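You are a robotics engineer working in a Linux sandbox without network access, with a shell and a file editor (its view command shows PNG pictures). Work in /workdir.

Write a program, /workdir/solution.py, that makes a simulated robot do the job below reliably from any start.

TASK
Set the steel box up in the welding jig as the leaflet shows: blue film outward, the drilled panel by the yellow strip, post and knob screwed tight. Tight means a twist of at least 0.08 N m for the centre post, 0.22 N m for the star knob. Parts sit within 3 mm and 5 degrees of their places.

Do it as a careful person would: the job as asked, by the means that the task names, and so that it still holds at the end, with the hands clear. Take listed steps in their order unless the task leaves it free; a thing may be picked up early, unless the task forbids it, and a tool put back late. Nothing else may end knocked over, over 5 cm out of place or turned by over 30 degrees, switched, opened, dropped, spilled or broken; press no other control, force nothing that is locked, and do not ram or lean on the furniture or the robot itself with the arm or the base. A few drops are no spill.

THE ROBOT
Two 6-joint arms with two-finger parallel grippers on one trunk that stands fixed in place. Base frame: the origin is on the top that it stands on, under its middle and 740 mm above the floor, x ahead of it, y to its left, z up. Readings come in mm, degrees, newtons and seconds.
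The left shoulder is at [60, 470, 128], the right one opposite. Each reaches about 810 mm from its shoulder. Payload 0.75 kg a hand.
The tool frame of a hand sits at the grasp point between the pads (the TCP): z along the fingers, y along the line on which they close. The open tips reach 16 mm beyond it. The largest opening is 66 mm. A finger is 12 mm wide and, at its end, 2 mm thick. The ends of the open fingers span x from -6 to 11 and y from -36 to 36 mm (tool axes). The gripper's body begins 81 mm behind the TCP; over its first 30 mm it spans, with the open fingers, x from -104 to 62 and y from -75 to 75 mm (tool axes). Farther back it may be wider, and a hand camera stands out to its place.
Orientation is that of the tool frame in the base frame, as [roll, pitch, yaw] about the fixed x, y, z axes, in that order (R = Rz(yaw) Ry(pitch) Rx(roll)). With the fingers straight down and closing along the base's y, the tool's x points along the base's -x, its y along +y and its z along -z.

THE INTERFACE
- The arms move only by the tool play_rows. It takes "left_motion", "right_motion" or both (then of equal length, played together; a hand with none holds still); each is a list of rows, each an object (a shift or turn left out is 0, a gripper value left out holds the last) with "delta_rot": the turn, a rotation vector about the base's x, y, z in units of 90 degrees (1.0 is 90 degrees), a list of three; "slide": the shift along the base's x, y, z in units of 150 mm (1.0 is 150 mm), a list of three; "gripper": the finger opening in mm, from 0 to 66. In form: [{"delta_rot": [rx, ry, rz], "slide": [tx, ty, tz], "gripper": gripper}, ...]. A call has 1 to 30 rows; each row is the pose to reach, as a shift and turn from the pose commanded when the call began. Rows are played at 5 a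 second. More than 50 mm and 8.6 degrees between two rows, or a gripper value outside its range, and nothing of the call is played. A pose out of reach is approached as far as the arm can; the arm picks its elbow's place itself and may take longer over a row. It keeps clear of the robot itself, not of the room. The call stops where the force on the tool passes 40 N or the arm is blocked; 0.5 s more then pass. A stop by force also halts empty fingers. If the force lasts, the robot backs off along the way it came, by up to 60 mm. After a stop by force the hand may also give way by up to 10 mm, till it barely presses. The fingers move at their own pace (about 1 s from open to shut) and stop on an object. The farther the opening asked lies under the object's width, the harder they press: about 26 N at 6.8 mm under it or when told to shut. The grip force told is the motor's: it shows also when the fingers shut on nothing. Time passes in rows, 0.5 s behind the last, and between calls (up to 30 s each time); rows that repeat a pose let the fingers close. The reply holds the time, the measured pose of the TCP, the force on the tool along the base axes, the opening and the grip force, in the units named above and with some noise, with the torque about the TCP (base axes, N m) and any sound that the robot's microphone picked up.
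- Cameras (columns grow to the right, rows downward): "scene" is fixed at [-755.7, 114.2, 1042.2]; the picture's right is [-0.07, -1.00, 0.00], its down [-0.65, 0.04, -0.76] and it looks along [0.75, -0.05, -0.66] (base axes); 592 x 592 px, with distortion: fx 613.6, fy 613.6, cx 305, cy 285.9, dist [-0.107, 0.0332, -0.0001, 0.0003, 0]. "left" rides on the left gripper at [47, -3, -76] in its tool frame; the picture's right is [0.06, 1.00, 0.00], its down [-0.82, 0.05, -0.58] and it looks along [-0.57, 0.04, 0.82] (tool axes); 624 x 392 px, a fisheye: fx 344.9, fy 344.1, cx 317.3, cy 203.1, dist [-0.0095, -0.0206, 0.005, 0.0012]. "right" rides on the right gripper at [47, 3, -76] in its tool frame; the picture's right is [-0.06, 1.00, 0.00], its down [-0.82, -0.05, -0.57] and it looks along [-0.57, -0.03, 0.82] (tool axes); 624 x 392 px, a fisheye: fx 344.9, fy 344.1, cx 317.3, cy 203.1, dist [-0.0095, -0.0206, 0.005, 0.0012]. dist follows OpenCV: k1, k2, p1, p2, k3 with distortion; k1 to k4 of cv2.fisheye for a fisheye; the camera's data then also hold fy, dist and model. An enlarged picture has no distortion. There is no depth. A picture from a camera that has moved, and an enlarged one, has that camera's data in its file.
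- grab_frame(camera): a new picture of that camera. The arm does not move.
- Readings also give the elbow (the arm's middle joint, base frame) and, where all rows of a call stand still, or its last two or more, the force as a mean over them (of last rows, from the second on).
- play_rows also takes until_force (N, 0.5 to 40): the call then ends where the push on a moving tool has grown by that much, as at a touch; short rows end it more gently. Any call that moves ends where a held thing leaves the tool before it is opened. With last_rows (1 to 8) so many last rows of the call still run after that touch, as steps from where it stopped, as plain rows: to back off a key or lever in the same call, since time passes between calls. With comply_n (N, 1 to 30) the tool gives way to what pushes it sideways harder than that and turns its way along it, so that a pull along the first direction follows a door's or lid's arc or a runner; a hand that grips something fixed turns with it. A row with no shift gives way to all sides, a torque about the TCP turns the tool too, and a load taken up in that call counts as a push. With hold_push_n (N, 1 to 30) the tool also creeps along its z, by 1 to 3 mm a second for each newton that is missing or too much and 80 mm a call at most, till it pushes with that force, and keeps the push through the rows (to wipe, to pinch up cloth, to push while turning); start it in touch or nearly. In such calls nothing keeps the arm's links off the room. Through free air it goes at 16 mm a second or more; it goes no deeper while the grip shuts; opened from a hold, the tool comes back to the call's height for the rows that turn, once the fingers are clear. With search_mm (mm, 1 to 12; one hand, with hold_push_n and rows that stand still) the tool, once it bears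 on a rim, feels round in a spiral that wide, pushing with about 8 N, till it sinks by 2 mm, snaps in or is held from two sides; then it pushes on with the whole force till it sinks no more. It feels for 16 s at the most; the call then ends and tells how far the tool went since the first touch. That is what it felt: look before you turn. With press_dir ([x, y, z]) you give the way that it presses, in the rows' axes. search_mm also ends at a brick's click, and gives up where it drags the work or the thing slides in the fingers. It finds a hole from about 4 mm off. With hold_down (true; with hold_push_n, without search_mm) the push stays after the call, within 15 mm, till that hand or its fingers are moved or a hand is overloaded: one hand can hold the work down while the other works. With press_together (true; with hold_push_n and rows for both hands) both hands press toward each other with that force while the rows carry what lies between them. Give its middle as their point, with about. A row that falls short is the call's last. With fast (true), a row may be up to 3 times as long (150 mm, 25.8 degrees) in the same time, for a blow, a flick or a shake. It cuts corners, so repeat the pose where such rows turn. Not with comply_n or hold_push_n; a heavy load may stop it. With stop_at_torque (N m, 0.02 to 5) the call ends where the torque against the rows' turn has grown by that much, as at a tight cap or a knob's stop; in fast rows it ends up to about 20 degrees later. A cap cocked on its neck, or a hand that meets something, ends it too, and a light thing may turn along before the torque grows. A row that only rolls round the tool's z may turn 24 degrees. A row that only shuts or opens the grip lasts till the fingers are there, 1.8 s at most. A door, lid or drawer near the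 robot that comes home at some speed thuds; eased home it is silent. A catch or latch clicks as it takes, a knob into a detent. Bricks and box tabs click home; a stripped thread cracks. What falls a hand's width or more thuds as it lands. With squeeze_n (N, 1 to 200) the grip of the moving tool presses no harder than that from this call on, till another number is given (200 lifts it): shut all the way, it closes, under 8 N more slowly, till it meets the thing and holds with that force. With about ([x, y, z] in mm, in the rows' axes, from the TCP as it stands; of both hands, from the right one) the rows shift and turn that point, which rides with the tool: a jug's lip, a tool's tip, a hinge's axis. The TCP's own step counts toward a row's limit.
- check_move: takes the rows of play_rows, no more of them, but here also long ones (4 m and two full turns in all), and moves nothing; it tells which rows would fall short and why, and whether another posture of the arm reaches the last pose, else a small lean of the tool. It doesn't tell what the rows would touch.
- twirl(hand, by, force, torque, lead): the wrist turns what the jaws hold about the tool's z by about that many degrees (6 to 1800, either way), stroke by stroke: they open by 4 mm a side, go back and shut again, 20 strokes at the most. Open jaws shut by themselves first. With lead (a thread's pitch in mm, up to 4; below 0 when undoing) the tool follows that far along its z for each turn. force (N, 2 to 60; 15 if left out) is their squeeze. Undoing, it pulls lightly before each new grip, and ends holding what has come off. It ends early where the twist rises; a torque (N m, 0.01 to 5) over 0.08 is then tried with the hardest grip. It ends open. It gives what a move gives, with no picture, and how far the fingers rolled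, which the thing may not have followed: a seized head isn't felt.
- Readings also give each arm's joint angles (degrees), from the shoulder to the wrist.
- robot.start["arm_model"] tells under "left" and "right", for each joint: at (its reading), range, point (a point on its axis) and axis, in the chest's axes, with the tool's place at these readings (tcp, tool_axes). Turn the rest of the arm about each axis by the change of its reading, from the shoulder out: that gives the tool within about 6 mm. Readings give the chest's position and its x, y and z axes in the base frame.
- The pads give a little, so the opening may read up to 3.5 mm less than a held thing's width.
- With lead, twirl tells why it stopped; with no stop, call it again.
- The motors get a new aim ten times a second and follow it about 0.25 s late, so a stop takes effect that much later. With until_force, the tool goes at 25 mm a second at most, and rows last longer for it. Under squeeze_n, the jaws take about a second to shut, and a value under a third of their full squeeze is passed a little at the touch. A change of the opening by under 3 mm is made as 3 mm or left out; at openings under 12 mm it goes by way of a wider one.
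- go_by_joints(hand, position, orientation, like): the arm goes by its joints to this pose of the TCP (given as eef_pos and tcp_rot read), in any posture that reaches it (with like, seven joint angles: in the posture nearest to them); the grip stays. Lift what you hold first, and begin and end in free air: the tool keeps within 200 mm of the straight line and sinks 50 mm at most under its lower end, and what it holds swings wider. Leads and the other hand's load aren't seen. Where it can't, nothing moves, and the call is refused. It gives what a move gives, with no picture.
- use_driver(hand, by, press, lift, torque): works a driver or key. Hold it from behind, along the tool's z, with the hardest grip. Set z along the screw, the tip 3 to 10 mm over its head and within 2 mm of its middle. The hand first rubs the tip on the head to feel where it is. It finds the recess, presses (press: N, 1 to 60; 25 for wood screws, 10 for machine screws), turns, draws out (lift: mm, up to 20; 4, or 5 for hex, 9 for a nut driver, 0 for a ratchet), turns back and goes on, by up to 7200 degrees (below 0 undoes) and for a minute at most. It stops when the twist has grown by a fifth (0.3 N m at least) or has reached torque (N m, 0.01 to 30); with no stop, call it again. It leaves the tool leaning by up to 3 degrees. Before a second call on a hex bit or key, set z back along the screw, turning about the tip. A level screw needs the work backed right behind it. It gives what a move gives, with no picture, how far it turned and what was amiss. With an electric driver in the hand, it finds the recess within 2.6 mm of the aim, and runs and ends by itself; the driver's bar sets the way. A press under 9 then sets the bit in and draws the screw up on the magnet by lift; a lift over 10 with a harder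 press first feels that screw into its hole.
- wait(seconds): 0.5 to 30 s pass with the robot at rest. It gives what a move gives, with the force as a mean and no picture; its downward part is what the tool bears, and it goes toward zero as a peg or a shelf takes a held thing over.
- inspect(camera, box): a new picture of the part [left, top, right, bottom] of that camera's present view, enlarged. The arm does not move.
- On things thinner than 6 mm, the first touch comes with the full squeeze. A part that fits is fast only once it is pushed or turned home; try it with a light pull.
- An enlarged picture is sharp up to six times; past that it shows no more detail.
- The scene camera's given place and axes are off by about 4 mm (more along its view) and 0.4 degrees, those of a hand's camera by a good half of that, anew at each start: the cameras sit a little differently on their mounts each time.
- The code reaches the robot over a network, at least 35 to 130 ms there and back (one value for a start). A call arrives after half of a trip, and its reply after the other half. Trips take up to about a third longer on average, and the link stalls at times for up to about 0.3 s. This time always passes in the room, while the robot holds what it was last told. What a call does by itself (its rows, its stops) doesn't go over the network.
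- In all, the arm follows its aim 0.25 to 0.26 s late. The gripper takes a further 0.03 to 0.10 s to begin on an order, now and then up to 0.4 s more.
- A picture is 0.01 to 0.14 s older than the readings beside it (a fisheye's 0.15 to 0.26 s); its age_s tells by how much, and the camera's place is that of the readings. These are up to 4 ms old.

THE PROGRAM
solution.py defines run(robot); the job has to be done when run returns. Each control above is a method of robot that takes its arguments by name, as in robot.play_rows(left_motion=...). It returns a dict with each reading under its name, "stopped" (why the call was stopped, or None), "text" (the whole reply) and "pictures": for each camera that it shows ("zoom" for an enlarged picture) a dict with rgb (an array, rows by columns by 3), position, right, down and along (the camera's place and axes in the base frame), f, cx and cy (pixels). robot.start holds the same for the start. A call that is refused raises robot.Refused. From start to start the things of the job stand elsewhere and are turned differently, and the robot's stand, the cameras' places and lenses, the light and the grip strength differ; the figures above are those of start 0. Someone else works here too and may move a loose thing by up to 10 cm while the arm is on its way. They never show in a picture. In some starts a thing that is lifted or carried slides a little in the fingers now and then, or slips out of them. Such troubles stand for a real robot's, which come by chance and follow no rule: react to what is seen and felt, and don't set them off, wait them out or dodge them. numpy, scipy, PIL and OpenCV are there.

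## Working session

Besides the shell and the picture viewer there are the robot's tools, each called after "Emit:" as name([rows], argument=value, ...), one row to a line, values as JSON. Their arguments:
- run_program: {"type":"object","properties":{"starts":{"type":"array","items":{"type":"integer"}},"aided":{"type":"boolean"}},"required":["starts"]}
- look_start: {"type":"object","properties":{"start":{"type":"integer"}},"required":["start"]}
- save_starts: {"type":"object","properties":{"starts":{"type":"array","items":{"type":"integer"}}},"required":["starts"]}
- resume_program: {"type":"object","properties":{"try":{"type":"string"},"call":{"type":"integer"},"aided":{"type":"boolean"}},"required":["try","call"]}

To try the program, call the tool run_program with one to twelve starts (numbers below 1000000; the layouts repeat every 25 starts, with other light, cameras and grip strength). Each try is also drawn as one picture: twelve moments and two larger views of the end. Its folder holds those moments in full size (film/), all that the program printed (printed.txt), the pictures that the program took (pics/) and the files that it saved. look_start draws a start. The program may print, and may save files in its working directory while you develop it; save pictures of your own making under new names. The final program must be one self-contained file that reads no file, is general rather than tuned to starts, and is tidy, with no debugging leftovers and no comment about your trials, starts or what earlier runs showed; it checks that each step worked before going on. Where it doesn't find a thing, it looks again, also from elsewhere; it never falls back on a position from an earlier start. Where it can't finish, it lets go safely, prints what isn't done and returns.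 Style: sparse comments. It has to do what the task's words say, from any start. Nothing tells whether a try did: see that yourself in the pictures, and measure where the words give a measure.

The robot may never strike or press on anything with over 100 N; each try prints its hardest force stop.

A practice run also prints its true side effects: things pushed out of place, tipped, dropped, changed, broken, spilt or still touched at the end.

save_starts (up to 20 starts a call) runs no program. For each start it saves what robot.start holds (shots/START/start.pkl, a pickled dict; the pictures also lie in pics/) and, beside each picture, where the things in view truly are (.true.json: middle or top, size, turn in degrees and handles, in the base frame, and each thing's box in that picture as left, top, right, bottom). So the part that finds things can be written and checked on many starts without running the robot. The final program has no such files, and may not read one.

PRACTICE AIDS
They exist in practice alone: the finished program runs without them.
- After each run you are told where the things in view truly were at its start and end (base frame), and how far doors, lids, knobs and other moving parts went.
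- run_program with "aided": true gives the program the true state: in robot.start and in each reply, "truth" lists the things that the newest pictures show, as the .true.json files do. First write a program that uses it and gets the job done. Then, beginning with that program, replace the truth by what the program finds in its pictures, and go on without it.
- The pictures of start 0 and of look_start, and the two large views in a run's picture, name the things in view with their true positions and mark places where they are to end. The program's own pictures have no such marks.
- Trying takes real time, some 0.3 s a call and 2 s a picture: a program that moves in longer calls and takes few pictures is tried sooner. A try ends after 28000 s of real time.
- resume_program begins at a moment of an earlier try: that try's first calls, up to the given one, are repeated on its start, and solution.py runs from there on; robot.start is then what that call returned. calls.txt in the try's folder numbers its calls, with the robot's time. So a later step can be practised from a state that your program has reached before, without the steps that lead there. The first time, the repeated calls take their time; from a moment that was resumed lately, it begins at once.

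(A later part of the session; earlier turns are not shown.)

```bash
cd /workdir; cat src/k_eyes.py; cat ed.py
```

```text
def aimed(point, distance, R, given):
    """The tool's pose with these axes at which a point shows clear of the fingers."""
    sight = R @ rot(Y * -15) @ Z
    return pose(point - distance * sight - R @ given[:3, 3], R)


class Scout:
    """Moves the arm about and keeps the knowledge of the table up to date."""

    HIGH = 305.0
    TOUR = ((5, 400), (0, 600), (-22, 600), (-45, 470), (-72, 580), (-68, 380), (-95, 520), (-92, 270))

    def __init__(self, robot, side, world=None):
        self.robot = robot
        self.arm = Arm(robot, side)
        self.world = world or World(self.arm.shoulder)
        self.held, self.G = None, None

    def balls(self, opening=None):
        balls = hand_points(max(self.arm.opening, opening or 0))
        if self.held:
            balls = np.vstack([balls, with_radius(apply(inv(self.G), self.held.skin), 0)])
        return balls

    def go(self, T, grip=None, beyond=()):
        """Go to a pose by a free way; False if there is none, or the robot would not go on beyond it."""
        arm = self.arm
        way = route(arm, self.world.obstacles(self.held), arm.q, arm.joints(T), self.balls(grip))
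        say('no way' if way is None else 'go %d' % len(way))  #dev
        if way is None or not arm.allows(way + [arm.joints(U) for U in beyond]):
            return False
        arm.sweep(way, grip)
        return True

    def screens(self, *skip):
        if self.held:
            self.held.T = self.arm.T @ inv(self.G)
        return self.world.screens(*skip)

    def stand_aside(self):
        """Take the hand up and turn the arm to point straight ahead, out of the other one's way."""
        arm = self.arm
        if abs(arm.q[0]) > 20:
            w = (arm.read[:3, 3] - arm.shoulder) * (1, 1, 0)
            q = backward(shifted(arm.read, unit(w) * min(0, 380 - norm(w)) + Z * (330 - arm.read[2, 3])), arm.shoulder)
            arm.sweep([q, q * (0, 1, 1, 1, 1, 0)])

    def park(self):
        if not self.go(pose(self.arm.shoulder * (1, 1, 0) + (330, 0, self.HIGH), downward(0))):
            self.stand_aside()

    def overhead(self, point, yaw, tilt=0.0, toward=0.0):
        """The pose above everything from which a point of the table shows; None where the arm cannot take it."""
        arm = self.arm
        R = downward(yaw, tilt, toward)
        T = aimed(point, 0, R, arm.lens.given)
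        sight = R @ rot(Y * -15) @ Z
        T = shifted(T, sight * (self.HIGH - T[2, 3]) / sight[2])
        if arm.slack(arm.model.joints(T, 0)) > 3 and self.world.obstacles().around(T, self.balls()) > 20:
            return T
        return None

    def view_from_above(self, point, turn=0):
        bearing = heading(point - self.arm.shoulder)
        for tilt in (0, 10, 20, 30, 40):
            for side in (0, -30, -60, 180) if tilt else (0,):
                T = self.overhead(point, bearing + turn + side % -180 * self.arm.mirror, tilt, bearing + side * self.arm.mirror)
                if T is not None and self.go(T, 66):
                    return [self.arm.look()]
        return []

    def tour(self, turn=0):
        views = []
        for bearing, distance in self.TOUR:
            views += self.view_from_above(self.arm.shoulder * (1, 1, 0) + rz(bearing * self.arm.mirror) @ X * distance, turn)
        return views

    def fit_stack(self, view, base, start, sigma, reaches):
        """Fit the jig or the rack, together with the parts in it."""
        return refine([view], self.world.group(base), start, sigma, reaches, self.screens(*self.world.stack(base)))

    def get_bearings(self):
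        """Find the jig, calibrate the hand by it, and look for everything else on the table."""
        arm, jig = self.arm, self.world.jig
        arm.fix_aim()
        arm.sweep([arm.joints(raised(arm.T, self.HIGH, arm.shoulder))], 66)
        self.scene = View(self.robot.grab_frame(camera="scene")["pictures"]["scene"])
        seen = find_jig(self.scene, jig.shape).T
        jig.T = levelled(seen, FEET)
        views = self.calibrate()
        for view in self.tour():
            self.learn(view, 24)
            views.append(view)
        for view in views:
            view.tool = arm.model.tool(view.q, 0)
            view.T = view.tool @ arm.model.camera(view.given)
        self.scene_fix = jig.T @ inv(seen)
        self.scene.T = self.scene_fix @ self.scene.T
        self.take_stock(views)

    def calibrate(self):
        """Learn from sights of the jig and of the fingertips how the hand and its camera truly stand."""
        arm, jig = self.arm, self.world.jig
        arm.fix_aim()
        arm.look()
        arm.model.origin = jig.T
        out, views = heading(jig.centre - arm.shoulder), []
        for yaw, tilt, toward in ((0, 0, 0), (80, 0, 0), (160, 15, 0), (90, 20, 90), (0, 20, -60),
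                                  (-80, 15, 0), (-160, 0, 0), (-90, 20, -90), (0, 20, 0)):
            tilts = [rz(toward) @ X * tilt + X * more for more in (0, 10, 20, 30, 40, 50)]
            poses = (self.overhead(jig.T[:3, 3], out + yaw, norm(t), out + heading(t)) for t in tilts)
            if not any(T is not None and self.go(T, 66) for T in poses):
                continue
            if not arm.model.mount.any():
                arm.grip(35)
                close = arm.look(apply(arm.T, Z * TIPS), 40)
                tips = find_fingertips(close, arm.opening)
                arm.model.mount -= deviation(tips.T, close.tool)[:3] * (tips.share > 0.8)
                arm.grip(66)
            views.append(arm.look())
            self.learn(views[-1], 70 if len(arm.model.sights) < 3 else 24)
        if not arm.model.ready:
            raise Trouble("the hand's camera does not show the jig and the fingers well enough")
        return views

    def learn(self, view, reach):
        """Fit the jig to a picture in which it may lie so many pixels off, and correct the arm's model by it."""
        w, jig, tries = self.world, self.world.jig, []
        for yaw in np.arange(-(reach // 20), reach // 20 + 1) * 2.0:
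            T = turned(jig.T, rz(yaw))
            score, start, end = best_shift(view, w.group(jig), T, reach, self.screens(*w.stack(jig)), 2.7)
            tries.append((score, swing(view, T, start, end)))
        fit = best(self.fit_stack(view, jig, T, LOOSE, (6, 6, 4, 3, 2)) for _, T in sorted(tries, key=lambda t: -t[0])[:2])
        say('learn', round(fit.share, 2), fit.count)  #dev
        if fit.share > 0.66 and fit.count > 150:
            self.arm.model.learn(view.q, 0, view, fit)
            w.rebase(self.arm.model.jig())

    def take_stock(self, views):
        """Find in these pictures whatever has no known place."""
        w = self.world
        if w.leaflet.T is None:
            w.leaflet.T = levelled(find_leaflet(views, w.leaflet.shape, w.jig.centre).T)
        if w.rack.T is None:
            w.rack.T = find_rack(views, w)
        panels = [p for p in w.panels if p.T is None]
        if panels and w.rack.T is not None:
            if any(p.last is not None for p in panels):
                self.follow_rack(clearest(views, w.rack, w.rack.T, [], 3))
            sort_panels(views, panels, w)
        for group in ([w.board], w.blocks, [w.post], [w.ring], [w.cover], [w.washer], [w.knob]):
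            if group == [w.post] and w.post.T is None and w.board.T is not None:
                w.post.T = find_on_peg(views, w.post, w)
            if group == [w.post] and w.post.T is None and w.post.last is not None:
                w.post.T = find_on_jig(views, w.post, w)
            lost = [t for t in group if t.T is None]
            if lost:
                for thing, T in zip(lost, find_things(views, lost[0], w, len(lost))):
                    thing.T = T
                    say('found', thing)  #dev
        w.ground += [t.centre[:2] for t in w.known()]

    def views_round(self, point):
        return [view for turn in (0, 80, -80) for view in self.view_from_above(point * (1, 1, 0), turn)]

    def seek(self, part):
        """Look for a part round its last place, then everywhere."""
        if part.last is not None:
            self.take_stock(self.views_round(part.last[:3, 3]))
        for turn in (0, 70):
            if part.T is None:
                self.take_stock(self.tour(turn) + self.view_from_above(self.world.jig.centre, turn))
                part.not_at = []
        if part.T is None:
            raise Trouble("the %s is not to be found" % part.name)

    def look_closely(self, part, turn):
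        """Review a part from as near as the arm and its neighbours allow."""
        arm, bearing = self.arm, heading(part.centre - self.arm.shoulder)
        for side, distance, tilt, yaw in itertools.product((0, -45, 45), (160, 220), (0, 15, 30, 45), (turn, 0)):
            T = aimed(part.centre, distance, downward(bearing + side + yaw, tilt, bearing + side), arm.lens.given)
            hidden = screened(apply(part.T, part.skin), apply(T, arm.lens.given[:3, 3]), self.screens(part), -1).mean()
            if ((hidden < 0.3 or part.base) and arm.slack(arm.model.joints(T, 0)) > 2
                    and self.world.obstacles().around(T, self.balls(66)) > 20 and self.go(T, 66)):
                self.review(arm.look(), part)
                return

    def follow_rack(self, views, reach=110, yaws=range(-30, 31, 3)):
        """Find the rack again near its last place; False if it does not show there."""
        w = self.world
        others = self.screens(*w.stack(w.rack))
        fit = best(self.fit_stack(view, w.rack, T, (5, 5, 1, 0.2, 0.2, 3), (8, 6, 4, 3, 2)) for view in views
                   for T in [w.rack.T] + [T for _, T in search(view, w.group(w.rack), w.rack.T, reach, yaws, others)[:2]])
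        say('rack', round(fit.share, 2), fit.count, deviation(fit.T, w.rack.T))  #dev
        if fit.share > 0.55:
            w.move(w.rack, fit.T)
        return fit.share > 0.55

    def review(self, view, part):
        """Bring a part and its neighbours up to date from a close picture; False if the part is not there."""
        w = self.world
        if part.base is w.rack and not self.follow_rack([view], 10, (0,)):
            self.follow_rack(self.views_round(w.rack.centre))
            return False
        gone = []
        for thing in [part] + w.known(part, w.trunk, w.jig, w.rack):
            others = self.screens(thing)
            visible = shown(view, thing, thing.T, others)[1]
            if thing is not part and (thing.base or norm(thing.centre - part.centre) > thing.radius + 150 or visible < 0.3):
                continue
            if thing in w.panels:
                fit = polish_standing(view, thing, others)
            else:
                levels = w.levels(thing.centre, thing)
                if thing in w.parts and abs(thing.askew(thing.T)) > 3:
                    fit = polish_propped(view, thing, thing.T, others, levels)
                else:
                    shift = to_ground(view, thing, thing.T, levels)
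                    fit = polish(view, thing, shifted(thing.T, shift * (abs(shift[2]) < 4)), others)
                    fit = grounded(view, thing, fit, levels, others)
                if thing is part and (fit.share < 0.85 or part in (w.ring, w.washer, w.knob)):
                    fresh = fit_anew(view, part, levels, others)
                    fit = fresh if fresh.score > fit.score + 0.08 * fit.count else fit
            say('review', thing, round(fit.share, 2), fit.count, deviation(fit.T, thing.T))  #dev
            if fit.share > (0.55 if thing in (w.post, w.knob) else 0.62) and (thing is part or gap(fit.T, thing.T)[0] < 20):
                thing.T = fit.T if thing in w.parts else levelled(fit.T, fit.T[2, 3])
            elif thing is part or thing is not w.leaflet and fit.share < 0.25 and visible > 0.45:
                gone.append(thing)
        for thing in gone:
            thing.not_at.append(thing.centre)
            w.lose(thing)
        if gone and part not in w.panels:
            self.take_stock([view])
        return part not in gone

    def anchor(self, view, base):
        """Refit the jig or the rack to a picture, which takes up what the arm's model misses in this posture."""
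        start = self.arm.model.jig() if base is self.world.jig else base.T
        fit = self.fit_stack(view, base, start, (0.7, 0.7, 0.7, 0.1, 0.1, 0.2), (5, 4, 3, 2))
        say('anchor', round(fit.share, 2), fit.count, deviation(fit.T, start))  #dev
        if fit.share > 0.6 and fit.count > 80 and gap(fit.T, start)[0] < 3.5:
            self.world.move(base, fit.T)

    def from_afar(self):
        """An enlarged picture of the jig from the fixed camera, if it shows enough of it."""
        jig = self.world.jig
        c = self.scene.project(jig.centre + Z * 45)
        half = 150 * self.scene.f[0] / norm(jig.centre - self.scene.T[:3, 3])
        c = np.clip(c, half, vec(self.scene.w, self.scene.h) - half - 1)
        box = [int(v) for v in (*(c - half), *(c + half))]
        view = View(self.robot.inspect(camera="scene", box=box)["pictures"]["zoom"])
        view.T = self.scene_fix @ view.T
        view.screens = [(make_hand(self.arm.opening), self.arm.T)]
        fit = self.fit_stack(view, jig, jig.T, (3, 3, 3, 0.2, 0.2, 0.2), (8, 6, 4, 3, 2))
        view.T = jig.T @ inv(fit.T) @ view.T
        keep(view, 'afar')  #dev
        say('afar', round(fit.share, 2), fit.count, deviation(fit.T, jig.T))  #dev
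        return [view] if fit.share > 0.5 else []

    def fit_in_hand(self, views):
        """Measure how the part sits in the fingers; False if it does not show there."""
        part, tool = self.held, self.arm.T
        others = self.screens(part)

        def fitted(reaches, sliding, turning, x=0, z=0, turn=0, roll=0):
            T = tool @ pose((x, 0, z + 8), rot(Y * turn + X * roll)) @ pose(Z * -8) @ inv(self.G)
            return refine(views, part.shape, T, (sliding, 0.6, sliding, 1.5, turning, 1.5), reaches, others, tool)

        def worth(fit):
            """The farther the part would have slid and turned, the better it has to match."""
            off = deviation(fit.T @ self.G, tool)
            return fit.score - fit.count * (0.012 * norm(off[:3]) + 0.02 * abs(off[4]))

        near, far = (5, 4, 3, 2), (16, 11, 7, 4, 3, 2)
        rolls = (0, -0.8, 0.8, -1.6, 1.6) if part is self.world.post else (0,)
        fit = best(fitted(near, *((0.2, 0.25) if len(views) == 1 else (3, 4)), roll=roll) for roll in rolls)
        # A panel shows the hand's camera little more than its edge, too little to tell a slide by.
        edge_on = part in self.world.panels and len(views) == 1
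        for tries in (itertools.product((near, far), (3,), (0.25, 4)),
                      itertools.product((far,), (3,), (4,), (0, -4, 4), (0, 5), (0, -7, 7, -18, 18))):
            if fit.share < 0.88 and not edge_on:
                slid = max((fitted(*t) for t in tries), key=worth)
                fit = slid if worth(slid) > worth(fit) + 0.1 * slid.count and slid.count > 0.9 * fit.count else fit
        say('in hand', part.name, round(fit.share, 2), fit.count, deviation(fit.T @ self.G, tool))  #dev
        shows = fit.share > (0.4 if part is self.world.post else 0.55)
        if shows:
            self.G = inv(fit.T) @ tool
        return shows
def sub(f,*pairs):
    f='/workdir/'+f if '.py' in f and ('/' in f or f.startswith(('exp','dev','build','t'))) else __import__('glob').glob('/workdir/src/'+f+'*')[0]
    s=open(f).read()
    for a,b in zip(pairs[::2],pairs[1::2]):
        assert a in s,(f,a)
        s=s.replace(a,b)
    open(f,'w').write(s)
def cut(f,a,b,new):
    f=__import__('glob').glob('/workdir/src/'+f+'*')[0]; s=open(f).read(); i=s.index(a); j=s.index(b,i) if b else len(s)
    open(f,'w').write(s[:i]+new+s[j:])
```

```bash
cd /workdir; cat src/a_geom.py src/g_arm.py
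```

```text
import collections
import contextlib
import functools
import itertools
import math

import cv2
import numpy as np
from scipy.optimize import linear_sum_assignment
from scipy.spatial import ConvexHull
from scipy.spatial.transform import Rotation

X, Y, Z = np.eye(3)


def vec(*a):
    return np.array(a, float)


def unit(v):
    return v / (np.linalg.norm(v, axis=-1, keepdims=True) + 1e-12)


def norm(v):
    return float(np.linalg.norm(v))


def rot(v):
    return cv2.Rodrigues(np.radians(np.asarray(v, float)))[0]


def rotvec(R):
    return Rotation.from_matrix(R).as_rotvec(degrees=True)


def rz(a):
    return rot(Z * a)


def wrap(a, period=360.0):
    return (a + period / 2) % period - period / 2


def heading(v):
    return math.degrees(math.atan2(v[1], v[0]))


def angle(a, b):
    return math.degrees(math.acos(np.clip(unit(a) @ unit(b), -1, 1)))


def between(a, b):
    return rot(unit(np.cross(a, b)) * angle(a, b))


def pose(p=(0, 0, 0), R=None):
    T = np.eye(4)
    T[:3, 3] = p
    if R is not None:
        T[:3, :3] = R
    return T


def inv(T):
    return np.linalg.inv(T)


def apply(T, P):
    return np.asarray(P, float) @ T[:3, :3].T + T[:3, 3]


def shifted(T, d):
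    return pose(T[:3, 3] + d, T[:3, :3])


def turned(T, R, about=None):
    c = T[:3, 3] if about is None else about
    return pose(c + R @ (T[:3, 3] - c), R @ T[:3, :3])


def gap(A, B):
    return norm(A[:3, 3] - B[:3, 3]), norm(rotvec(A[:3, :3] @ B[:3, :3].T))


def blend(A, B, s):
    return pose(A[:3, 3] + s * (B[:3, 3] - A[:3, 3]), rot(s * rotvec(B[:3, :3] @ A[:3, :3].T)) @ A[:3, :3])


class View:
    """A picture with its lens; T is the camera's pose in the base frame."""

    def __init__(self, pic):
        self.rgb = np.ascontiguousarray(pic["rgb"])
        self.h, self.w = self.rgb.shape[:2]
        axes = np.array([pic["right"], pic["down"], pic["along"]], float).T
        self.T = pose(pic["position"], Rotation.from_matrix(axes).as_matrix())
        self.f = vec(pic["f"], pic.get("fy", pic["f"]))
        self.c = vec(pic["cx"], pic["cy"])
        self.dist = np.array(pic.get("dist", [0] * 5), float)
        self.fisheye = pic.get("model") == "fisheye"
        self.free = np.ones((self.h, self.w), bool)
        lab = cv2.cvtColor(self.rgb.astype(np.float32) / 255, cv2.COLOR_RGB2Lab)
        self.lab = cv2.GaussianBlur(lab, (0, 0), 0.6)
        self.grain = 0.35 + 1.5 * float(np.median(np.linalg.norm(self.lab[:, 2:] - self.lab[:, :-2], axis=2))) / 2
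        self.screens, self.hand, self.warmth = [], None, None

    def colours(self):
        """Log brightness, redness and blueness of each pixel."""
        L = np.log(cv2.GaussianBlur(self.rgb.astype(np.float32), (0, 0), 0.7) + 8)
        return np.stack([L[..., 1], L[..., 0] - L[..., 1], L[..., 2] - L[..., 1]])

    def table_warmth(self):
        """How much more red than blue this camera shows the table, which fills most of a picture from well above."""
        rows, columns = 4 * np.argwhere(self.free[::4, ::4]).T
        P = self.on_plane(np.stack([columns, rows], 1), 0)
        _, r, b = self.colours()[:, rows, columns]
        warmth = (r - b)[np.linalg.norm(P - (300, 200, 0), axis=1) < 450]
        return float(np.median(warmth[warmth > np.percentile(warmth, 75) - 0.12]))

    def tint(self):
        """The colours against the table's."""
        F = self.colours()
        warmth = self.table_warmth() if self.warmth is None else self.warmth
        brown = self.free & (np.abs(F[1] - F[2] - warmth) < 0.1)
        return F - np.median(F[:, brown if brown.sum() > 500 else self.free], 1)[:, None, None]

    @functools.lru_cache(5)
    def tensor(self, blur):
        """Edge direction as a doubled angle, fading to zero where there is no edge."""
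        gx, gy = (cv2.Sobel(self.lab, cv2.CV_32F, *d) / 8 for d in ((1, 0), (0, 1)))
        t = np.stack([(gx * gx - gy * gy).sum(2), 2 * (gx * gy).sum(2)], 2)
        t /= (gx * gx + gy * gy).sum(2)[..., None] + (3 * self.grain) ** 2
        t[~self.free] = 0
        t[[0, -1]] = t[:, [0, -1]] = 0
        return cv2.GaussianBlur(t, (0, 0), blur)

    def mask_fingers(self, tool, opening, margin=3):
        mask = np.zeros((self.h, self.w), np.uint8)
        corners = np.array([(6.5, 0, 16), (-3.3, 0, 16), (-17, 5.5, -52), (-21, 7, -75), (0, 70, -75),
                            (26, 70, -46), (26, 14, -46), (13, 27, -33), (6.5, 1.5, 16), (6.5, 0, 16)])
        P = np.vstack([np.linspace(a, b, 12) for a, b in zip(corners, corners[1:])])
        for side in (1, -1):
            Q = (P + Y * opening / 2) * (1, side, 1)
            for part in (Q, Q[24:72], np.vstack([Q[:36], Q[84:]])):
                cv2.fillPoly(mask, [np.clip(self.project(apply(tool, part)), -9000, 9000).astype(np.int32)], 1)
        size = 2 * round(margin * self.f[0] / 345) + 1
        self.hand = inv(tool), opening
        self.free = cv2.dilate(mask, cv2.getStructuringElement(cv2.MORPH_ELLIPSE, (size, size))) == 0

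    def past_fingers(self, P, uv):
        """Which of the points, at these pixels, the fingers do not hide."""
        free = self.free[uv[:, 1].astype(int), uv[:, 0].astype(int)]
        if self.hand is None:
            return free
        (x, y, z), opening = apply(self.hand[0], P).T, self.hand[1]
        return free | (z < 12) & ((np.abs(y) < opening / 2 - 1) & (opening > 14) | (x > 16 - 0.4 * z))

    def pixels(self, P):
        """Points in the camera's frame to pixels."""
        P = np.asarray(P, float)
        k = self.dist
        if self.fisheye:
            r = np.hypot(P[..., 0], P[..., 1]) + 1e-9
            t = np.minimum(np.arctan2(r, P[..., 2]), 1.5)
            t2 = t * t
            d = t * (1 + t2 * (k[0] + t2 * (k[1] + t2 * (k[2] + t2 * k[3]))))
            return P[..., :2] * (d / r)[..., None] * self.f + self.c
        u = P[..., :2] / np.maximum(P[..., 2:], 1e-3)
        r2 = np.minimum((u * u).sum(-1), 1.5)
        x, y = u[..., 0], u[..., 1]
        g = 1 + r2 * (k[0] + r2 * (k[1] + r2 * k[4]))
        u = np.stack([x * g + 2 * k[2] * x * y + k[3] * (r2 + 2 * x * x),
                      y * g + k[2] * (r2 + 2 * y * y) + 2 * k[3] * x * y], -1)
        return u * self.f + self.c

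    def rays(self, uv):
        """Pixels to unit rays in the camera's frame."""
        uv = np.asarray(uv, float)
        u = (uv - self.c) / self.f
        if self.fisheye:
            k = self.dist
            d = np.linalg.norm(u, axis=-1) + 1e-9
            t = d.copy()
            for _ in range(8):
                t2 = t * t
                t = d / (1 + t2 * (k[0] + t2 * (k[1] + t2 * (k[2] + t2 * k[3]))))
            return np.concatenate([u * (np.sin(t) / d)[..., None], np.cos(t)[..., None]], -1)
        one = np.ones_like(u[..., :1])
        for _ in range(8 if self.dist.any() else 0):
            u = u + (uv - self.pixels(np.concatenate([u, one], -1))) / self.f
        return unit(np.concatenate([u, one], -1))

    def project(self, P):
        return self.pixels(apply(inv(self.T), P))

    def on_plane(self, uv, z):
        d = self.rays(uv) @ self.T[:3, :3].T
        return self.T[:3, 3] + d * ((z - self.T[2, 3]) / np.minimum(d[..., 2:], -1e-3))

    def inside(self, uv, margin=0):
        return ((uv[..., 0] > margin) & (uv[..., 0] < self.w - 1 - margin)
                & (uv[..., 1] > margin) & (uv[..., 1] < self.h - 1 - margin))


class Trouble(Exception):
    """A step did not work."""


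class OutOfReach(Trouble):
    """A part lies where the arm cannot take it."""


class Arm:
    """One arm, steered in joint space with its droop and friction taken into account."""

    DROOP = vec(0, 0.16, 0.16, 0.75, 0.5, 0)
    BAND = vec(0.27, 0.19, 0.45, 0.08, 0.08, 0)
    SCATTER = vec(0.14, 0.16, 0.2, 0.1, 0.1, 0.1)
    LEEWAY = vec(0.15, 1, 1, 1.5, 1.5, 0.6)

    def __init__(self, robot, side):
        self.robot, self.side, self.mirror = robot, side, 1 if side == "left" else -1
        self.shoulder = vec(*robot.start["arm_model"][side]["point"][0][:2], 0) + vec(*robot.start["chest position"])
        self.model = Calibration(self.shoulder)
        self.load, self.lens = 0.0, None
        self.note(robot.start)
        self.guess_aim()

    def note(self, reply):
        self.reply = reply
        said = {k[len(self.side) + 1:]: v for k, v in reply.items() if k.startswith(self.side + "_")}
        self.read = pose(said["eef_pos"], Rotation.from_euler("xyz", said["tcp_rot"], degrees=True).as_matrix())
        self.angles, self.opening = said["joint angles"], said["opening"]
        self.force = said["force"] + Z * 9.81 * self.load
        self.twist = -float(self.read[:3, 2] @ said["moment"])
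        self.q = backward(self.read, self.shoulder, clamp=True)

    def guess_aim(self):
        """Estimate the commanded pose, after a call that moved it by itself."""
        self.bias, self.way, self.goal = np.zeros(6), np.zeros(6), self.q
        self.aim, self.sure = self.command(self.q, 0), False

    def fix_aim(self):
        """In free air, give the robot a commanded pose that is known exactly."""
        if not self.sure:
            self.guess_aim()
            try:
                self.note(self.robot.go_by_joints(
                    hand=self.side, position=self.aim[:3, 3].tolist(), like=self.angles,
                    orientation=Rotation.from_matrix(self.aim[:3, :3]).as_euler("xyz", degrees=True).tolist()))
                self.sure = not self.reply["stopped"]
            except self.robot.Refused:
                pass

    @property
    def T(self):
        return self.model.tool(self.q, self.load)

    def slack(self, q):
        """By how many degrees a posture keeps within the joints' limits."""
        if q is None:
            return -1e3
        q = q * (self.mirror, 1, 1, 1, 1, 1)
        return float(np.minimum(q - LOW, HIGH - q).min())

    def joints(self, T):
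        q = self.model.joints(T, self.load)
        if self.slack(q) < -1.5:
            raise Trouble("a pose is out of reach")
        return q

    def command(self, q, way):
        band = self.BAND + vec(0, 0.075, 0, 0, 0, 0) * abs(self.model.torques(q, self.load))
        return forward(q - self.DROOP * self.model.torques(q, 1.4 * self.load) - self.bias + way * band, self.shoulder)

    def rows(self, aims):
        rows, last = [], 0 * Z
        for T in aims:
            turn = rotvec(T[:3, :3] @ self.aim[:3, :3].T)
            last = min(turn, turn - 360 * unit(turn), key=lambda r: norm(r - last))
            rows.append({"slide": ((T[:3, 3] - self.aim[:3, 3]) / 150).tolist(), "delta_rot": (last / 90).tolist()})
        return rows

    def send(self, aims, grip=None, **options):
        """Play commanded poses; False if the robot stopped them."""
        steps, last = [], self.aim
        for T in aims:
            far, turn = gap(T, last)
            n = max(1, math.ceil(far / 49), math.ceil(turn / 8.5))
            steps += [blend(last, T, (i + 1) / n) for i in range(n)]
            last = T
        for i in range(0, len(steps), 30):
            rows = self.rows(steps[i:i + 30])
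            if grip is not None:
                for row in rows:
                    row["gripper"] = float(np.clip(grip, 0, 66))
            try:
                self.note(self.robot.play_rows(**{self.side + "_motion": rows}, **options))
            except self.robot.Refused as refusal:
                say('REFUSED', refusal, loud=True)  #dev
                return False
            self.aim = steps[i + len(rows) - 1]
            if self.reply["stopped"] or "out of reach" in self.reply["text"]:
                self.guess_aim()
                return False
        return True

    def allows(self, corners):
        """Whether the robot would go through these postures without meeting itself, even if folded a little more."""
        n, corners = 28 // len(corners), [q + (0, 0, 1.2 * (q[2] > 120), 0, 0, 0) for q in corners]
        path = [q for a, b in zip([self.q] + corners, corners) for q in np.linspace(a, b, n + 1)[1:]]
        rows = self.rows([self.command(q, 0) for q in path])
        try:
            text = self.robot.check_move(**{self.side + "_motion": rows})["text"]
            if "fall short" in text: say('CHECK', text[:300], *corners)  #dev
            return "fall short" not in text
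        except self.robot.Refused:
            return True

    def follow(self, path, grip=None, learn=0.0, exact=False, rest=1, **options):
        """Go through these readings, one a row; a share of what is missed corrects the later commands."""
        aims, last, start, before = [], self.goal, self.goal, self.q
        for q in path:
            self.way = np.where(np.abs(q - last) > 0.02, np.sign(q - last), self.way)
            aims.append(self.command(q, self.way))
            last = q
        # The robot passes over very small changes of the command; a slight roll makes it take them up.
        aims += [aims[-1] @ pose(R=rz(1.2))] * exact + aims[-1:] * rest
        self.goal = last
        if not self.send(aims, grip, **options):
            return False
        moved = (np.abs(last - start) > 0.02) | (np.abs(self.q - before) > 0.25) | (np.arange(6) > 2)
        # An almost straight elbow comes to rest anywhere, and its neighbours make up for it.
        miss = self.q - last
        miss += miss[2] * np.clip(1.5 - last[2] / 40, 0, 1) * vec(0, 0.5, -1, 0, 0.5 * math.cos(math.radians(last[3])), 0)
        self.bias = np.clip(self.bias + learn * moved * miss, -self.LEEWAY, self.LEEWAY)
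        return gap(self.read, forward(last, self.shoulder))[0] < 30

    def miss(self, T, point):
        now = self.T
        return np.concatenate([apply(T, point) - apply(now, point), rotvec(T[:3, :3] @ now[:3, :3].T)])

    def nudge(self, T, point, within, rows=1, free=True):
        """A small step toward a pose that stirs as few joints as will do, since each that moves adds scatter."""
        joints, now = self.model.frames(self.q, np.zeros(6))
        axes = np.array([R @ axis for (_, R), axis in zip(joints, AXES)])
        J = np.hstack([np.radians(np.cross(axes, apply(now, point) - [p for p, _ in joints])), axes]).T
        J, miss = J / vec(*within)[:, None], self.miss(T, point) / within
        options = []
        for k in range(56, 64):
            stirred = k >> np.arange(6) & 1
            used = J * stirred
            step = np.linalg.solve(used.T @ used + 0.2 * np.eye(6), used.T @ miss)
            options.append((norm(miss - J @ step) ** 2 + norm(used * self.SCATTER) ** 2, k, step, stirred))
        step, stirred = min(options)[2:]
        self.way = np.sign(step)
        self.goal = np.where(stirred, self.q, np.clip(self.goal, self.q - 0.1, self.q + 0.1))
        path = [self.goal + step * (i + 1) / rows for i in range(rows)]
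        return self.follow(path, learn=0.5 * free, exact=rows == 1)

    def creep(self, T, point, within):
        """A short stroke toward a pose; False if something holds the point back."""
        start = apply(self.T, point)
        if not self.nudge(T, point, within, rows=2, free=False):
            raise Trouble("the arm was stopped")
        meant = apply(self.model.tool(self.goal, self.load), point)
        way = unit(meant - start)
        say('creep', (meant - apply(self.T, point)) @ way, -self.force @ way, self.miss(T, point))  #dev
        return (meant - apply(self.T, point)) @ way < 2.8 or -self.force @ way < 6.5

    def settle(self, T, point=0 * Z, within=(0.4, 0.4, 1.2, 0.8, 0.8, 0.6), tries=7):
        """Bring a point of the tool to its place within so many mm and degrees."""
        for k in range(tries):
            miss = np.abs(self.miss(T, point) / within)
            if max(norm(miss[:2]), miss.max()) < 1 + 0.1 * k:
                break
            far, turn = gap(self.T, T)
            if not (self.line(T) if far > 7 or turn > 1.5 else self.nudge(T, point, within)):
                raise Trouble("the arm was stopped")

    def line(self, T, step=12.0, **options):
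        start = self.T
        far, turn = gap(start, T)
        n = max(1, math.ceil(far / step), math.ceil(turn / 6))
        self.goal = self.q
        return self.follow([self.joints(blend(start, T, (i + 1) / n)) for i in range(n)], **options)

    def sweep(self, corners, grip=None, pace=1.0):
        """Go from corner to corner in joint space, easing in and out."""
        path, last = [], self.q
        for q in corners:
            poses = [forward(last + (q - last) * s, self.shoulder) for s in np.linspace(0, 1, 7)]
            rows = 6 * max(max(far / 44, turn / 8) for far, turn in map(gap, poses, poses[1:])) / pace
            if rows > 0.05:
                speed = np.concatenate([[0.4], np.ones(max(0, math.ceil(rows - 0.8))), [0.4]])
                path += [last + (q - last) * s for s in np.cumsum(speed) / speed.sum()]
            last = q
        self.goal, self.bias = self.q, self.bias * 0.7
        if not self.follow(path or [last], grip, rest=2):
            raise Trouble("the arm was stopped on its way")

    def grip(self, opening, squeeze=200):
        self.send([self.aim] * 3, opening, squeeze_n=squeeze)
        return self.opening

    @property
    def rolled(self):
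        return backward(self.aim, self.shoulder, clamp=True)[5]

    def roll(self, to, **options):
        """Turn the last joint alone; False if the robot stopped it."""
        turn = to - self.rolled
        n = math.ceil(abs(turn) / 8.4)
        self.goal = vec(*self.goal[:5], to)
        return self.send([self.aim @ pose(R=rz(turn * min(1, (i + 1) / n))) for i in range(n + 1)], **options)

    def mean_twist(self, count=3):
        """The torque with which the hand turns what it holds clockwise."""
        twists = []
        for _ in range(count):
            self.note(self.robot.wait(seconds=0.5))
            twists.append(self.twist)
        return float(np.mean(twists))

    def look(self, centre=None, radius=0.0):
        """A picture from the hand, enlarged round a ball if one is given."""
        if centre is None:
            view = View(self.robot.grab_frame(camera=self.side)["pictures"][self.side])
        else:
            wide = self.lens
            p = apply(inv(self.T @ self.model.camera(wide.given)), centre)
            half = float(np.clip(wide.f[0] * radius / norm(p), 52, 190))
            c = np.clip(wide.pixels(p), half, vec(wide.w, wide.h) - half - 1)
            box = [int(v) for v in (*(c - half), *(c + half))]
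            view = View(self.robot.inspect(camera=self.side, box=box)["pictures"]["zoom"])
        view.given = inv(self.read) @ view.T
        if self.lens:
            view.given[:3, 3] = self.lens.given[:3, 3]
        view.q, view.tool = self.q, self.T
        view.T = view.tool @ self.model.camera(view.given)
        view.mask_fingers(view.tool, self.opening + 1.2 * (self.load > 0))
        if centre is None:
            self.lens = view
        return view
```

```bash
cd /workdir; cat src/l_hands.py src/m_job.py
```

```text
class Handler(Scout):
    """Takes parts and sets them down."""

    PROBES = ((0, 0), (0, 0), (0, 0.9), (0, -0.9), (1.2, 0), (-1.2, 0))

    def __init__(self, robot, side, world=None):
        super().__init__(robot, side, world)
        self.planner = Planner(self.arm, self.world)
        self.width, self.clear, self.misses, self.bound_for = 0.0, 0.0, 0, None

    @property
    def tip(self):
        """The foot of the held part in the tool's frame."""
        return inv(self.G)[:3, 3]

    def approach(self, part, seats):
        """Stand off a part, with a plan to take it for the first of these seats that it can be brought to."""
        arm, planner = self.arm, self.planner
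        turns, looks = [0, 70], 0
        for _ in range(24):
            if part.T is None:
                self.seek(part)
            plan = next(filter(None, (planner.choose(part, seat) for seat in seats())), None)
            if plan is None and turns:
                self.look_closely(part, turns.pop(0))
                continue
            if plan is None:
                self.world.lose(part)
                raise OutOfReach("the %s cannot be taken where it lies" % part.name)
            T = part.T @ plan.G
            say('plan', part, 'cost %.1f width %d opening %d lean %d' % (plan.cost, plan.grip.width, plan.opening, lean(T)), 'BOLD %.1f' % plan.grip.cost if plan.seat.manner is BOLD else '', arm.joints(T))  #dev
            if not self.go(planner.standoff(T), plan.opening, [T]):
                planner.shun(T)
                continue
            if self.review(arm.look(), part) and (gap(part.T @ plan.G, T) < vec(8 + looks, 5 + 2 * looks)).all():
                around = self.world.surroundings(part)
                cost, opening = planner.taking(part, part.T @ plan.G, plan.grip.width, around, plan.seat.manner)
                if cost < math.inf:
                    return plan._replace(opening=opening)
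            looks += 1
            if looks > 6:
                break
        raise Trouble("the %s is not where it was seen" % part.name)

    def take(self, part, seats):
        arm = self.arm
        _, self.bound_for, grip, G, opening = self.approach(part, seats)
        T = part.T @ G
        part.T, G = T @ inv(grip.G), grip.G
        lift = self.planner.lift(part)
        self.planner.shun(T, 1.5)
        arm.fix_aim()
        arm.line(backed(T, 24), grip=opening)
        arm.settle(backed(T, 22), Z * TIPS, (0.8, 0.8, 1.5, 1, 1, 1))
        free = all(arm.creep(backed(T, back), Z * TIPS, (0.5, 0.5, 0.5, 0.8, 0.8, 1)) for back in (10, 0))
        if free:
            arm.settle(T, Z * TIPS, (0.8, 0.8, 0.8, 1.2, 1.2, 1.2), 5)
        if norm(arm.miss(T, Z * TIPS)[:3]) > (4.5 if free else 2.5):
            raise Trouble("the fingers met something on their way to the %s" % part.name)
        say('at grip', arm.miss(T, Z * TIPS))  #dev
        self.width = arm.grip(0)
        say('gripped', self.width, arm.miss(T, Z * TIPS))  #dev
        if not grip.width - 4.5 < self.width < grip.width + grip.play:
            arm.grip(opening)
            raise Trouble("the %s was missed" % part.name)
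        self.planner.shunned.pop()
        self.held, self.width, part.base = part, max(grip.width, self.width), None
        slid = inv(part.T @ G) @ arm.T
        self.G = G @ pose(slid[:3, 3] * (1, 0, 1), rot(rotvec(slid[:3, :3]) * Y))
        arm.load = part.mass
        T = arm.T
        self.clear = T[2, 3] + lift
        if not arm.line(shifted(T, Z * lift), 7):
            raise Trouble("the %s does not come free" % part.name)
        say('lifted', arm.miss(shifted(T, Z * lift), Z * TIPS), arm.opening)  #dev

    def destination(self, seats):
        """The first of these seats that the held part can be brought to, and the number of its pose."""
        obstacles = self.world.obstacles(self.held)
        for seat in seats:
            cost, k = self.planner.placing(self.held, self.G, self.width, seat, obstacles)
            if cost < math.inf:
                return seat, k
        raise Trouble("the %s cannot be set down as it is held" % self.held.name)

    def sight(self, seat):
        """Measure where the seat is and how the part sits in the fingers."""
        views, afar = [self.arm.look()], self.held in self.world.panels and seat.base is self.world.jig
        if seat.base:
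            self.anchor(views[0], seat.base)
        if not (afar and self.fit_in_hand(views + self.from_afar()) or self.fit_in_hand(views)) and seat.base:
            raise Trouble("the %s does not show in the fingers" % self.held.name)

    def lower(self, at, end):
        """Go down in short strokes to a height, or till the part bears on something; the height that was reached."""
        arm, tip = self.arm, self.tip
        height = -arm.miss(at(0), tip)[2]
        for _ in range(8):
            step = (height - end) / max(1, math.ceil((height - end) / 10))
            free = arm.creep(at(height - step), tip, (0.45, 0.45, 0.8, 0.5, 0.5, 25 / self.held.radius))
            height = -arm.miss(at(0), tip)[2]
            if not free or height < end + 2:
                break
        return height

    def enter(self, seat, k, gate):
        """Thread the held part through a gate, feeling about for it if it catches."""
        arm, part = self.arm, self.held
        within = (0.4, 0.4, 1.2, 0.8, 0.8, min(0.8, 25 / part.radius))
        for aside in self.PROBES:
            def at(rise):
                return seat.over(k, rise, aside) @ self.G

            if gap(arm.T, at(gate + 3))[0] > 8:
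                arm.line(at(gate + 5), 9)
            arm.settle(at(gate + 3), self.tip, within)
            self.sight(seat)
            arm.settle(at(gate + 3), self.tip, within)
            say('at gate', gate, aside, arm.miss(at(gate + 3), self.tip))  #dev
            height = self.lower(at, max(gate - 6, -1))
            if height < max(gate - 3, 1.5):
                return at, height
            arm.line(shifted(arm.T, Z * 6))
        raise Trouble("the %s does not go in" % part.name)

    def insert(self, seat, k):
        """Bring the held part into a seat."""
        arm, part = self.arm, self.held

        def at(rise, aside=0.0):
            return seat.over(k, rise, (0, aside)) @ self.G

        if not self.go(at(seat.hover, seat.bulge), beyond=[at(0)]):
            self.planner.shun(at(0))
            raise Trouble("there is no way to the place of the %s" % part.name)
        self.clear = arm.T[2, 3]
        arm.fix_aim()
        self.sight(seat)
        if seat.bulge:
            arm.settle(at(74, seat.bulge), self.tip, (0.8, 0.8, 2, 1, 1, 1))
            arm.line(at(seat.gates[0] + 5, seat.bulge), 7)
        way, height = at, seat.hover
        for gate in seat.gates:
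            way, height = self.enter(seat, k, gate)
        if height > 30 or not seat.gates:
            arm.line(way(9), 9)
            height = 9.0
        if height > 0.5:
            height = self.lower(way, -1 if seat.base else -3)
        if seat.base:
            if part not in (self.world.ring, self.world.washer):
                self.sight(seat)
            say('landed', round(height, 1), deviation(arm.T @ inv(self.G), seat.goal(k)))  #dev
            self.check_landing(seat, k)

    def check_landing(self, seat, k):
        """Make sure that the held part has gone home. If not, its tilt may tell which way to shift the next try."""
        part, landed = self.held, self.arm.T @ inv(self.G)
        far, turn = gap(landed, seat.goal(k))
        turn = turn if part.period >= 180 else angle(landed[:3, 2], Z)
        home, trim = far < 3.5 and turn < 3.5, 0 * Z
        if part in self.world.panels:
            # An end that lies too far out rides high on a corner foot of the jig, or slips askew past it.
            off, rise = deviation(landed, seat.goal(k)), landed[2, 0] * part.skin[:, 0].max()
            askew = abs(off[0]) > 2 and abs(off[5]) > 1.1
            home = far < 6 and off[2] + abs(rise) < 6 and not askew
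            trim = -np.clip(off[0] if askew else rise / 3, -1.1, 1.1) * seat.goal(k)[:3, 0]
        elif part is self.world.cover:
            # The higher lip rides on a panel.
            home = home and turn < 2.3
            trim = -1.3 * unit(landed[:3, 2] * (1, 1, 0))
        seat.trim = 0 * Z if home else 0.6 * seat.trim + trim
        if not home:
            raise Trouble("the %s does not go home" % part.name)

    def release(self):
        arm, part = self.arm, self.held
        part.T = arm.T @ inv(self.G)
        arm.grip(min(66, self.width + 10))
        self.held, arm.load = None, 0.0
        T = part.T @ self.G
        arm.line(backed(T, 20), 7)
        arm.line(self.planner.standoff(T))

    def recover(self):
        """After a mishap, get the hand clear and find out what became of the part in it."""
        arm, part = self.arm, self.held
        if part and arm.grip(0) < self.width / 2.5:
            part.T = arm.T @ inv(self.G)
            self.world.lose(part)
            self.held, arm.load = None, 0.0
            arm.grip(min(66, self.width + 10))
        say('recover', arm.opening, bool(self.held))  #dev
        with contextlib.suppress(Trouble):
            if not self.held and arm.T[2, 3] < 170:
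                arm.line(backed(arm.T, 20), 7)
            arm.line(raised(arm.T, self.clear if self.held else min(arm.T[2, 3] + 30, 200), arm.shoulder), 7)
        arm.fix_aim()
        if self.held:
            self.fit_in_hand([arm.look()])

    def withdraw(self):
        """Put down whatever is still held, and take the hand up and clear."""
        arm = self.arm
        with contextlib.suppress(Trouble):
            if self.held:
                self.insert(*self.destination(self.planner.stopovers(self.held)))
                self.release()
        with contextlib.suppress(Trouble):
            if self.held:
                arm.line(shifted(arm.T, -Z * self.held.lowest(arm.T @ inv(self.G))), 5, until_force=8)
        arm.grip(66 if arm.T[2, 3] > 160 else max(arm.opening, self.width + 10))
        with contextlib.suppress(Trouble):
            arm.line(raised(arm.T, 260, arm.shoulder))


def spun(height, step=15):
    return [pose(Z * height, rz(a)) for a in range(0, 360, step)]


def block_pose(side):
    """Side 0 faces away from the yellow strip, side 2 lies along it."""
    R = rz(90 * side)
    return pose(R @ vec(0, PINS[1 - side % 2] - 9.55, PLATE), R)


def panel_pose(side):
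    return block_pose(side) @ pose((0, -11.5, 5))


Thread = collections.namedtuple("Thread", "level turns torque hold width")


class Job(Handler):
    """The steps of the leaflet, done by the left arm."""

    def __init__(self, robot):
        super().__init__(robot, "left")
        self.helper = Handler(robot, "right", self.world)
        CELL[0] = self  #dev

    def locate(self, part, place):
        """Look at a part that should sit at a place in the jig; its pose in the jig, or None if it does not show."""
        w = self.world
        for turn in (None, 60, -60):
            for view in [self.arm.look()] if turn is None else self.view_from_above(apply(w.jig.T, place[:3, 3]), turn):
                part.T, part.base = w.jig.T @ place, None
                self.anchor(view, w.jig)
                views = [view] + (self.from_afar() if part.radius > 60 else [])
                T, others = w.jig.T @ place, self.screens(part)
                if part is w.knob:
                    T = max(search(view, part.shape, T, 0.5, range(0, 60, 5), others), key=lambda f: f[0], default=(0, T))[1]

                def fitted(rise, sigma):
                    start = shifted(T, Z * rise)
                    return refine(views, part.shape, start, sigma, (6, 4, 3, 2), others, pose(apply(start, part.middle)))

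                fit = fitted(0, (0.4, 0.4, 0.3, 0.2, 0.2, 5 if part is w.knob else 0.4))
                loose = best(fitted(rise, (1.5, 1.5, 3, 1.5, 1.5, 3)) for rise in (0, 4, -3))
                say('check', part.name, fit.share, fit.count, deviation(fit.T, T), 'loose', loose.share, loose.count, deviation(loose.T, T))  #dev
                fit = loose if loose.score > fit.score + 0.15 * loose.count else fit
                # A block the wrong way round still matches along its slot.
                if fit.share > (0.78 if part in w.blocks else 0.6) and fit.count > 25:
                    part.T = fit.T
                    return inv(w.jig.T) @ fit.T
        w.lose(part)
        return None

    def seated(self, part, seat):
        """The pose of a seat in which a part is seen to have come to rest, or None."""
        jig = self.world.jig
        if part.T is None and part.last is None:
            return None
        near = inv(jig.T) @ (part.last if part.T is None else part.T)
        place = min(seat.poses, key=lambda P: sum(gap(P, near)))
        if norm((place - near)[:2, 3]) > 12:
            return None
        T = self.locate(part, place)
        # One picture tells the height of a slender part poorly.
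        panel = part in self.world.panels
        weights = vec(1, 1, 0.5 if panel or part.period < 180 else 1)
        if T is None or norm(apply(T - place, part.middle) * weights) > 2.8 or angle(T[:3, 2], Z) > (2.2 if panel else 4):
            say('TROUBLE not in place', part.name, loud=True)  #dev
            return None
        part.T, part.base = jig.T @ levelled(T, place[2, 3]), jig
        return place

    def convey(self, part, seat):
        """Bring a part to its seat or, if it cannot get there as it lies, to a place where it can be taken anew."""
        stopovers = functools.partial(self.planner.stopovers, part, seat)
        if not self.held:
            self.misses = 0
            self.take(part, lambda: itertools.chain([seat], stopovers(part.rest + (not part.relaid))))
        first = [s for s in (seat, self.bound_for) if self.misses < 3]
        target, k = self.destination(itertools.chain(first, stopovers()))
        self.insert(target, k)
        self.release()
        part.base, part.relaid = None if target is seat else target.base, target is not seat

    def fetch(self, part, seat):
        """Have the right arm bring a part into the left one's reach."""
        w, helper, own = self.world, self.helper, self.world.jig.T
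        stopovers = functools.partial(self.planner.stopovers, part, seat, bringer=helper.arm)
        self.park()
        CELL[0] = helper  #dev
        try:
            if not helper.arm.model.ready:
                helper.calibrate()
            w.rebase(helper.arm.model.jig())
            helper.take(part, stopovers)
            helper.insert(*helper.destination(itertools.chain([helper.bound_for], stopovers())))
            helper.release()
        except Trouble as mishap:
            say('TROUBLE helper', mishap, loud=True)  #dev
            helper.recover()
        helper.withdraw()
        helper.park()
        CELL[0] = self  #dev
        w.rebase(own)
        if part.T is not None:
            w.lose(part)

    def mount(self, parts, seat):
        """Get like parts into the poses of a seat."""
        waiting = list(parts)
        self.planner.shunned = []
        TAG[0] = parts[0].name  #dev
        for _ in range(9 + 3 * len(parts)):
            part = waiting[0]
            try:
                self.convey(part, seat)
            except Trouble as mishap:
                say('TROUBLE', mishap, loud=True)  #dev
                self.misses += 1
                if not self.held:
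                    waiting.append(waiting.pop(0))
                self.recover()
                if self.held:
                    continue
                if isinstance(mishap, OutOfReach) and norm(part.last[:3, 3] - self.helper.arm.shoulder) < 560:
                    self.fetch(part, seat)
            place = self.seated(part, seat)
            if place is not None:
                say('MOUNTED', part.name)  #dev
                waiting.remove(part)
                if not waiting:
                    return
                seat.poses = [P for P in seat.poses if P is not place]
            elif part.T is None and part.last is not None:
                self.take_stock(self.views_round(part.last[:3, 3]))
        raise Trouble("the %s cannot be brought to its place" % waiting[0].name)

    def wrench(self, most):
        """Turn on in small steps till the wrist bears the most torque, or for as far as the fingers may slip."""
        arm, twists, end = self.arm, [0.0, 0.0], self.arm.rolled + 41
        while arm.rolled < end and len(twists) < 14 and np.mean(twists[-2:]) < most:
            arm.roll(arm.rolled + (3 if max(twists) > 0.29 else 6))
            twists.append(arm.mean_twist(2))
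            say('wrench', arm.q[5], twists[-1], arm.opening, truth(self, self.TT))  #dev
        return float(max(np.mean(twists[-2:]), np.mean(twists[-5:])))

    def screw(self, part, thread):
        """Turn a part down its thread; the twist that the wrist bore at the end."""
        arm, jig = self.arm, self.world.jig
        axis = vec(*-arm.model.x[24:26], 0)
        TAG[0] = 'screw'; self.TT = part  #dev

        def over(rise, roll):
            T = pose(apply(jig.T, Z * (thread.level + thread.hold + rise)), downward(0))
            return T @ pose(R=rz(roll - arm.joints(T)[5])) @ pose(-axis)

        # The fingers meet the knob between its lobes.
        roll = -168 + (heading(over(0, -168)[:3, 1]) - heading(part.T[:3, 1])) % 60
        if not self.go(over(50, roll), thread.width + 24, [over(0, roll)]):
            raise Trouble("there is no way to the %s" % part.name)
        arm.settle(over(25, roll), axis, (0.8, 0.8, 1.5, 1, 1, 2))
        left, twist = 360 * thread.turns, 0.0
        for _ in range(2 * round(thread.turns) + 3):
            arm.settle(over(0, roll), axis, (0.45, 0.45, 1, 0.6, 0.6, 3))
            if arm.grip(0) < thread.width / 2:
                raise Trouble("the %s is not on its thread" % part.name)
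            free = left < 5 or arm.roll(min(125, roll + left), stop_at_torque=0.06 + thread.torque / 2)
            say('rolled', free, arm.q[5], arm.twist, arm.opening, arm.miss(over(0, arm.q[5]), axis), truth(self, part))  #dev
            if not free or roll + left <= 125:
                twist = self.wrench(thread.torque + 0.14)
            left -= arm.q[5] - roll
            arm.grip(thread.width + 14)
            say('opened', left, twist, truth(self, part))  #dev
            if twist > thread.torque + 0.14 or left < 0 and twist > 1.5 * thread.torque:
                break
            roll = -168 + (arm.q[5] + 168) % 60
            arm.roll(roll)
        arm.line(over(50, arm.q[5]), 9)
        arm.fix_aim()
        return twist

    def fasten(self, part, seat, thread):
        """Set a part on its thread and screw it tight."""
        jig, twist = self.world.jig, 0.0
        self.mount([part], seat)
        for _ in range(3):
            try:
                twist = self.screw(part, thread)
            except Trouble as mishap:
                say('TROUBLE', mishap, loud=True)  #dev
                self.recover()
            T = self.locate(part, pose(Z * thread.level))
            if T is None:
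                self.mount([part], seat)
                continue
            part.T, part.base = jig.T @ levelled(T, thread.level), jig
            if T[2, 3] < thread.level + 2.5 and twist > thread.torque + 0.02:
                say('TIGHT', part.name, twist, loud=True)  #dev
                return
        raise Trouble("the %s cannot be screwed tight" % part.name)

    def assemble(self):
        w = self.world
        jig = w.jig
        TAG[0] = 'calib'  #dev
        self.helper.stand_aside()
        self.get_bearings()
        say('lost', [p.name for p in w.parts if p.T is None])  #dev
        self.fasten(w.post, Seat(jig, spun(PLATE + 4), (7,)), Thread(PLATE, turns=3, torque=0.08, hold=60, width=16))
        self.mount([w.ring], Seat(jig, spun(PLATE), (117, 72)))
        blocks = sorted(w.blocks, key=lambda b: 999 if b.T is None else heading(b.centre - self.arm.shoulder))
        self.mount(blocks, Seat(jig, [block_pose(side) for side in range(4)], (16,)))
        self.mount([w.drilled], Seat(jig, [panel_pose(2)], (23,)))
        self.mount([w.plain], Seat(jig, [panel_pose(0)], (23,)))
        self.mount(w.short, Seat(jig, [panel_pose(1), panel_pose(3)], (23,), hover=92, bulge=3.5))
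        self.mount([w.cover], Seat(jig, spun(PLATE + 67, 180), (42, 8)))
        self.mount([w.washer], Seat(jig, spun(PLATE + 97), (20,)))
        self.fasten(w.knob, Seat(jig, spun(PLATE + 114), (4,), steepest=3),
                    Thread(PLATE + 107, turns=6.25, torque=0.22, hold=29, width=40))


def run(robot):
    job = Job(robot)
    try:
        job.assemble()
        say('DONE', loud=True)  #dev
    except Trouble as trouble:
        print("Not finished:", trouble)
    except Exception: traceback.print_exc(file=sys.stdout)  #dev
    job.withdraw()
    dump()  #dev
```

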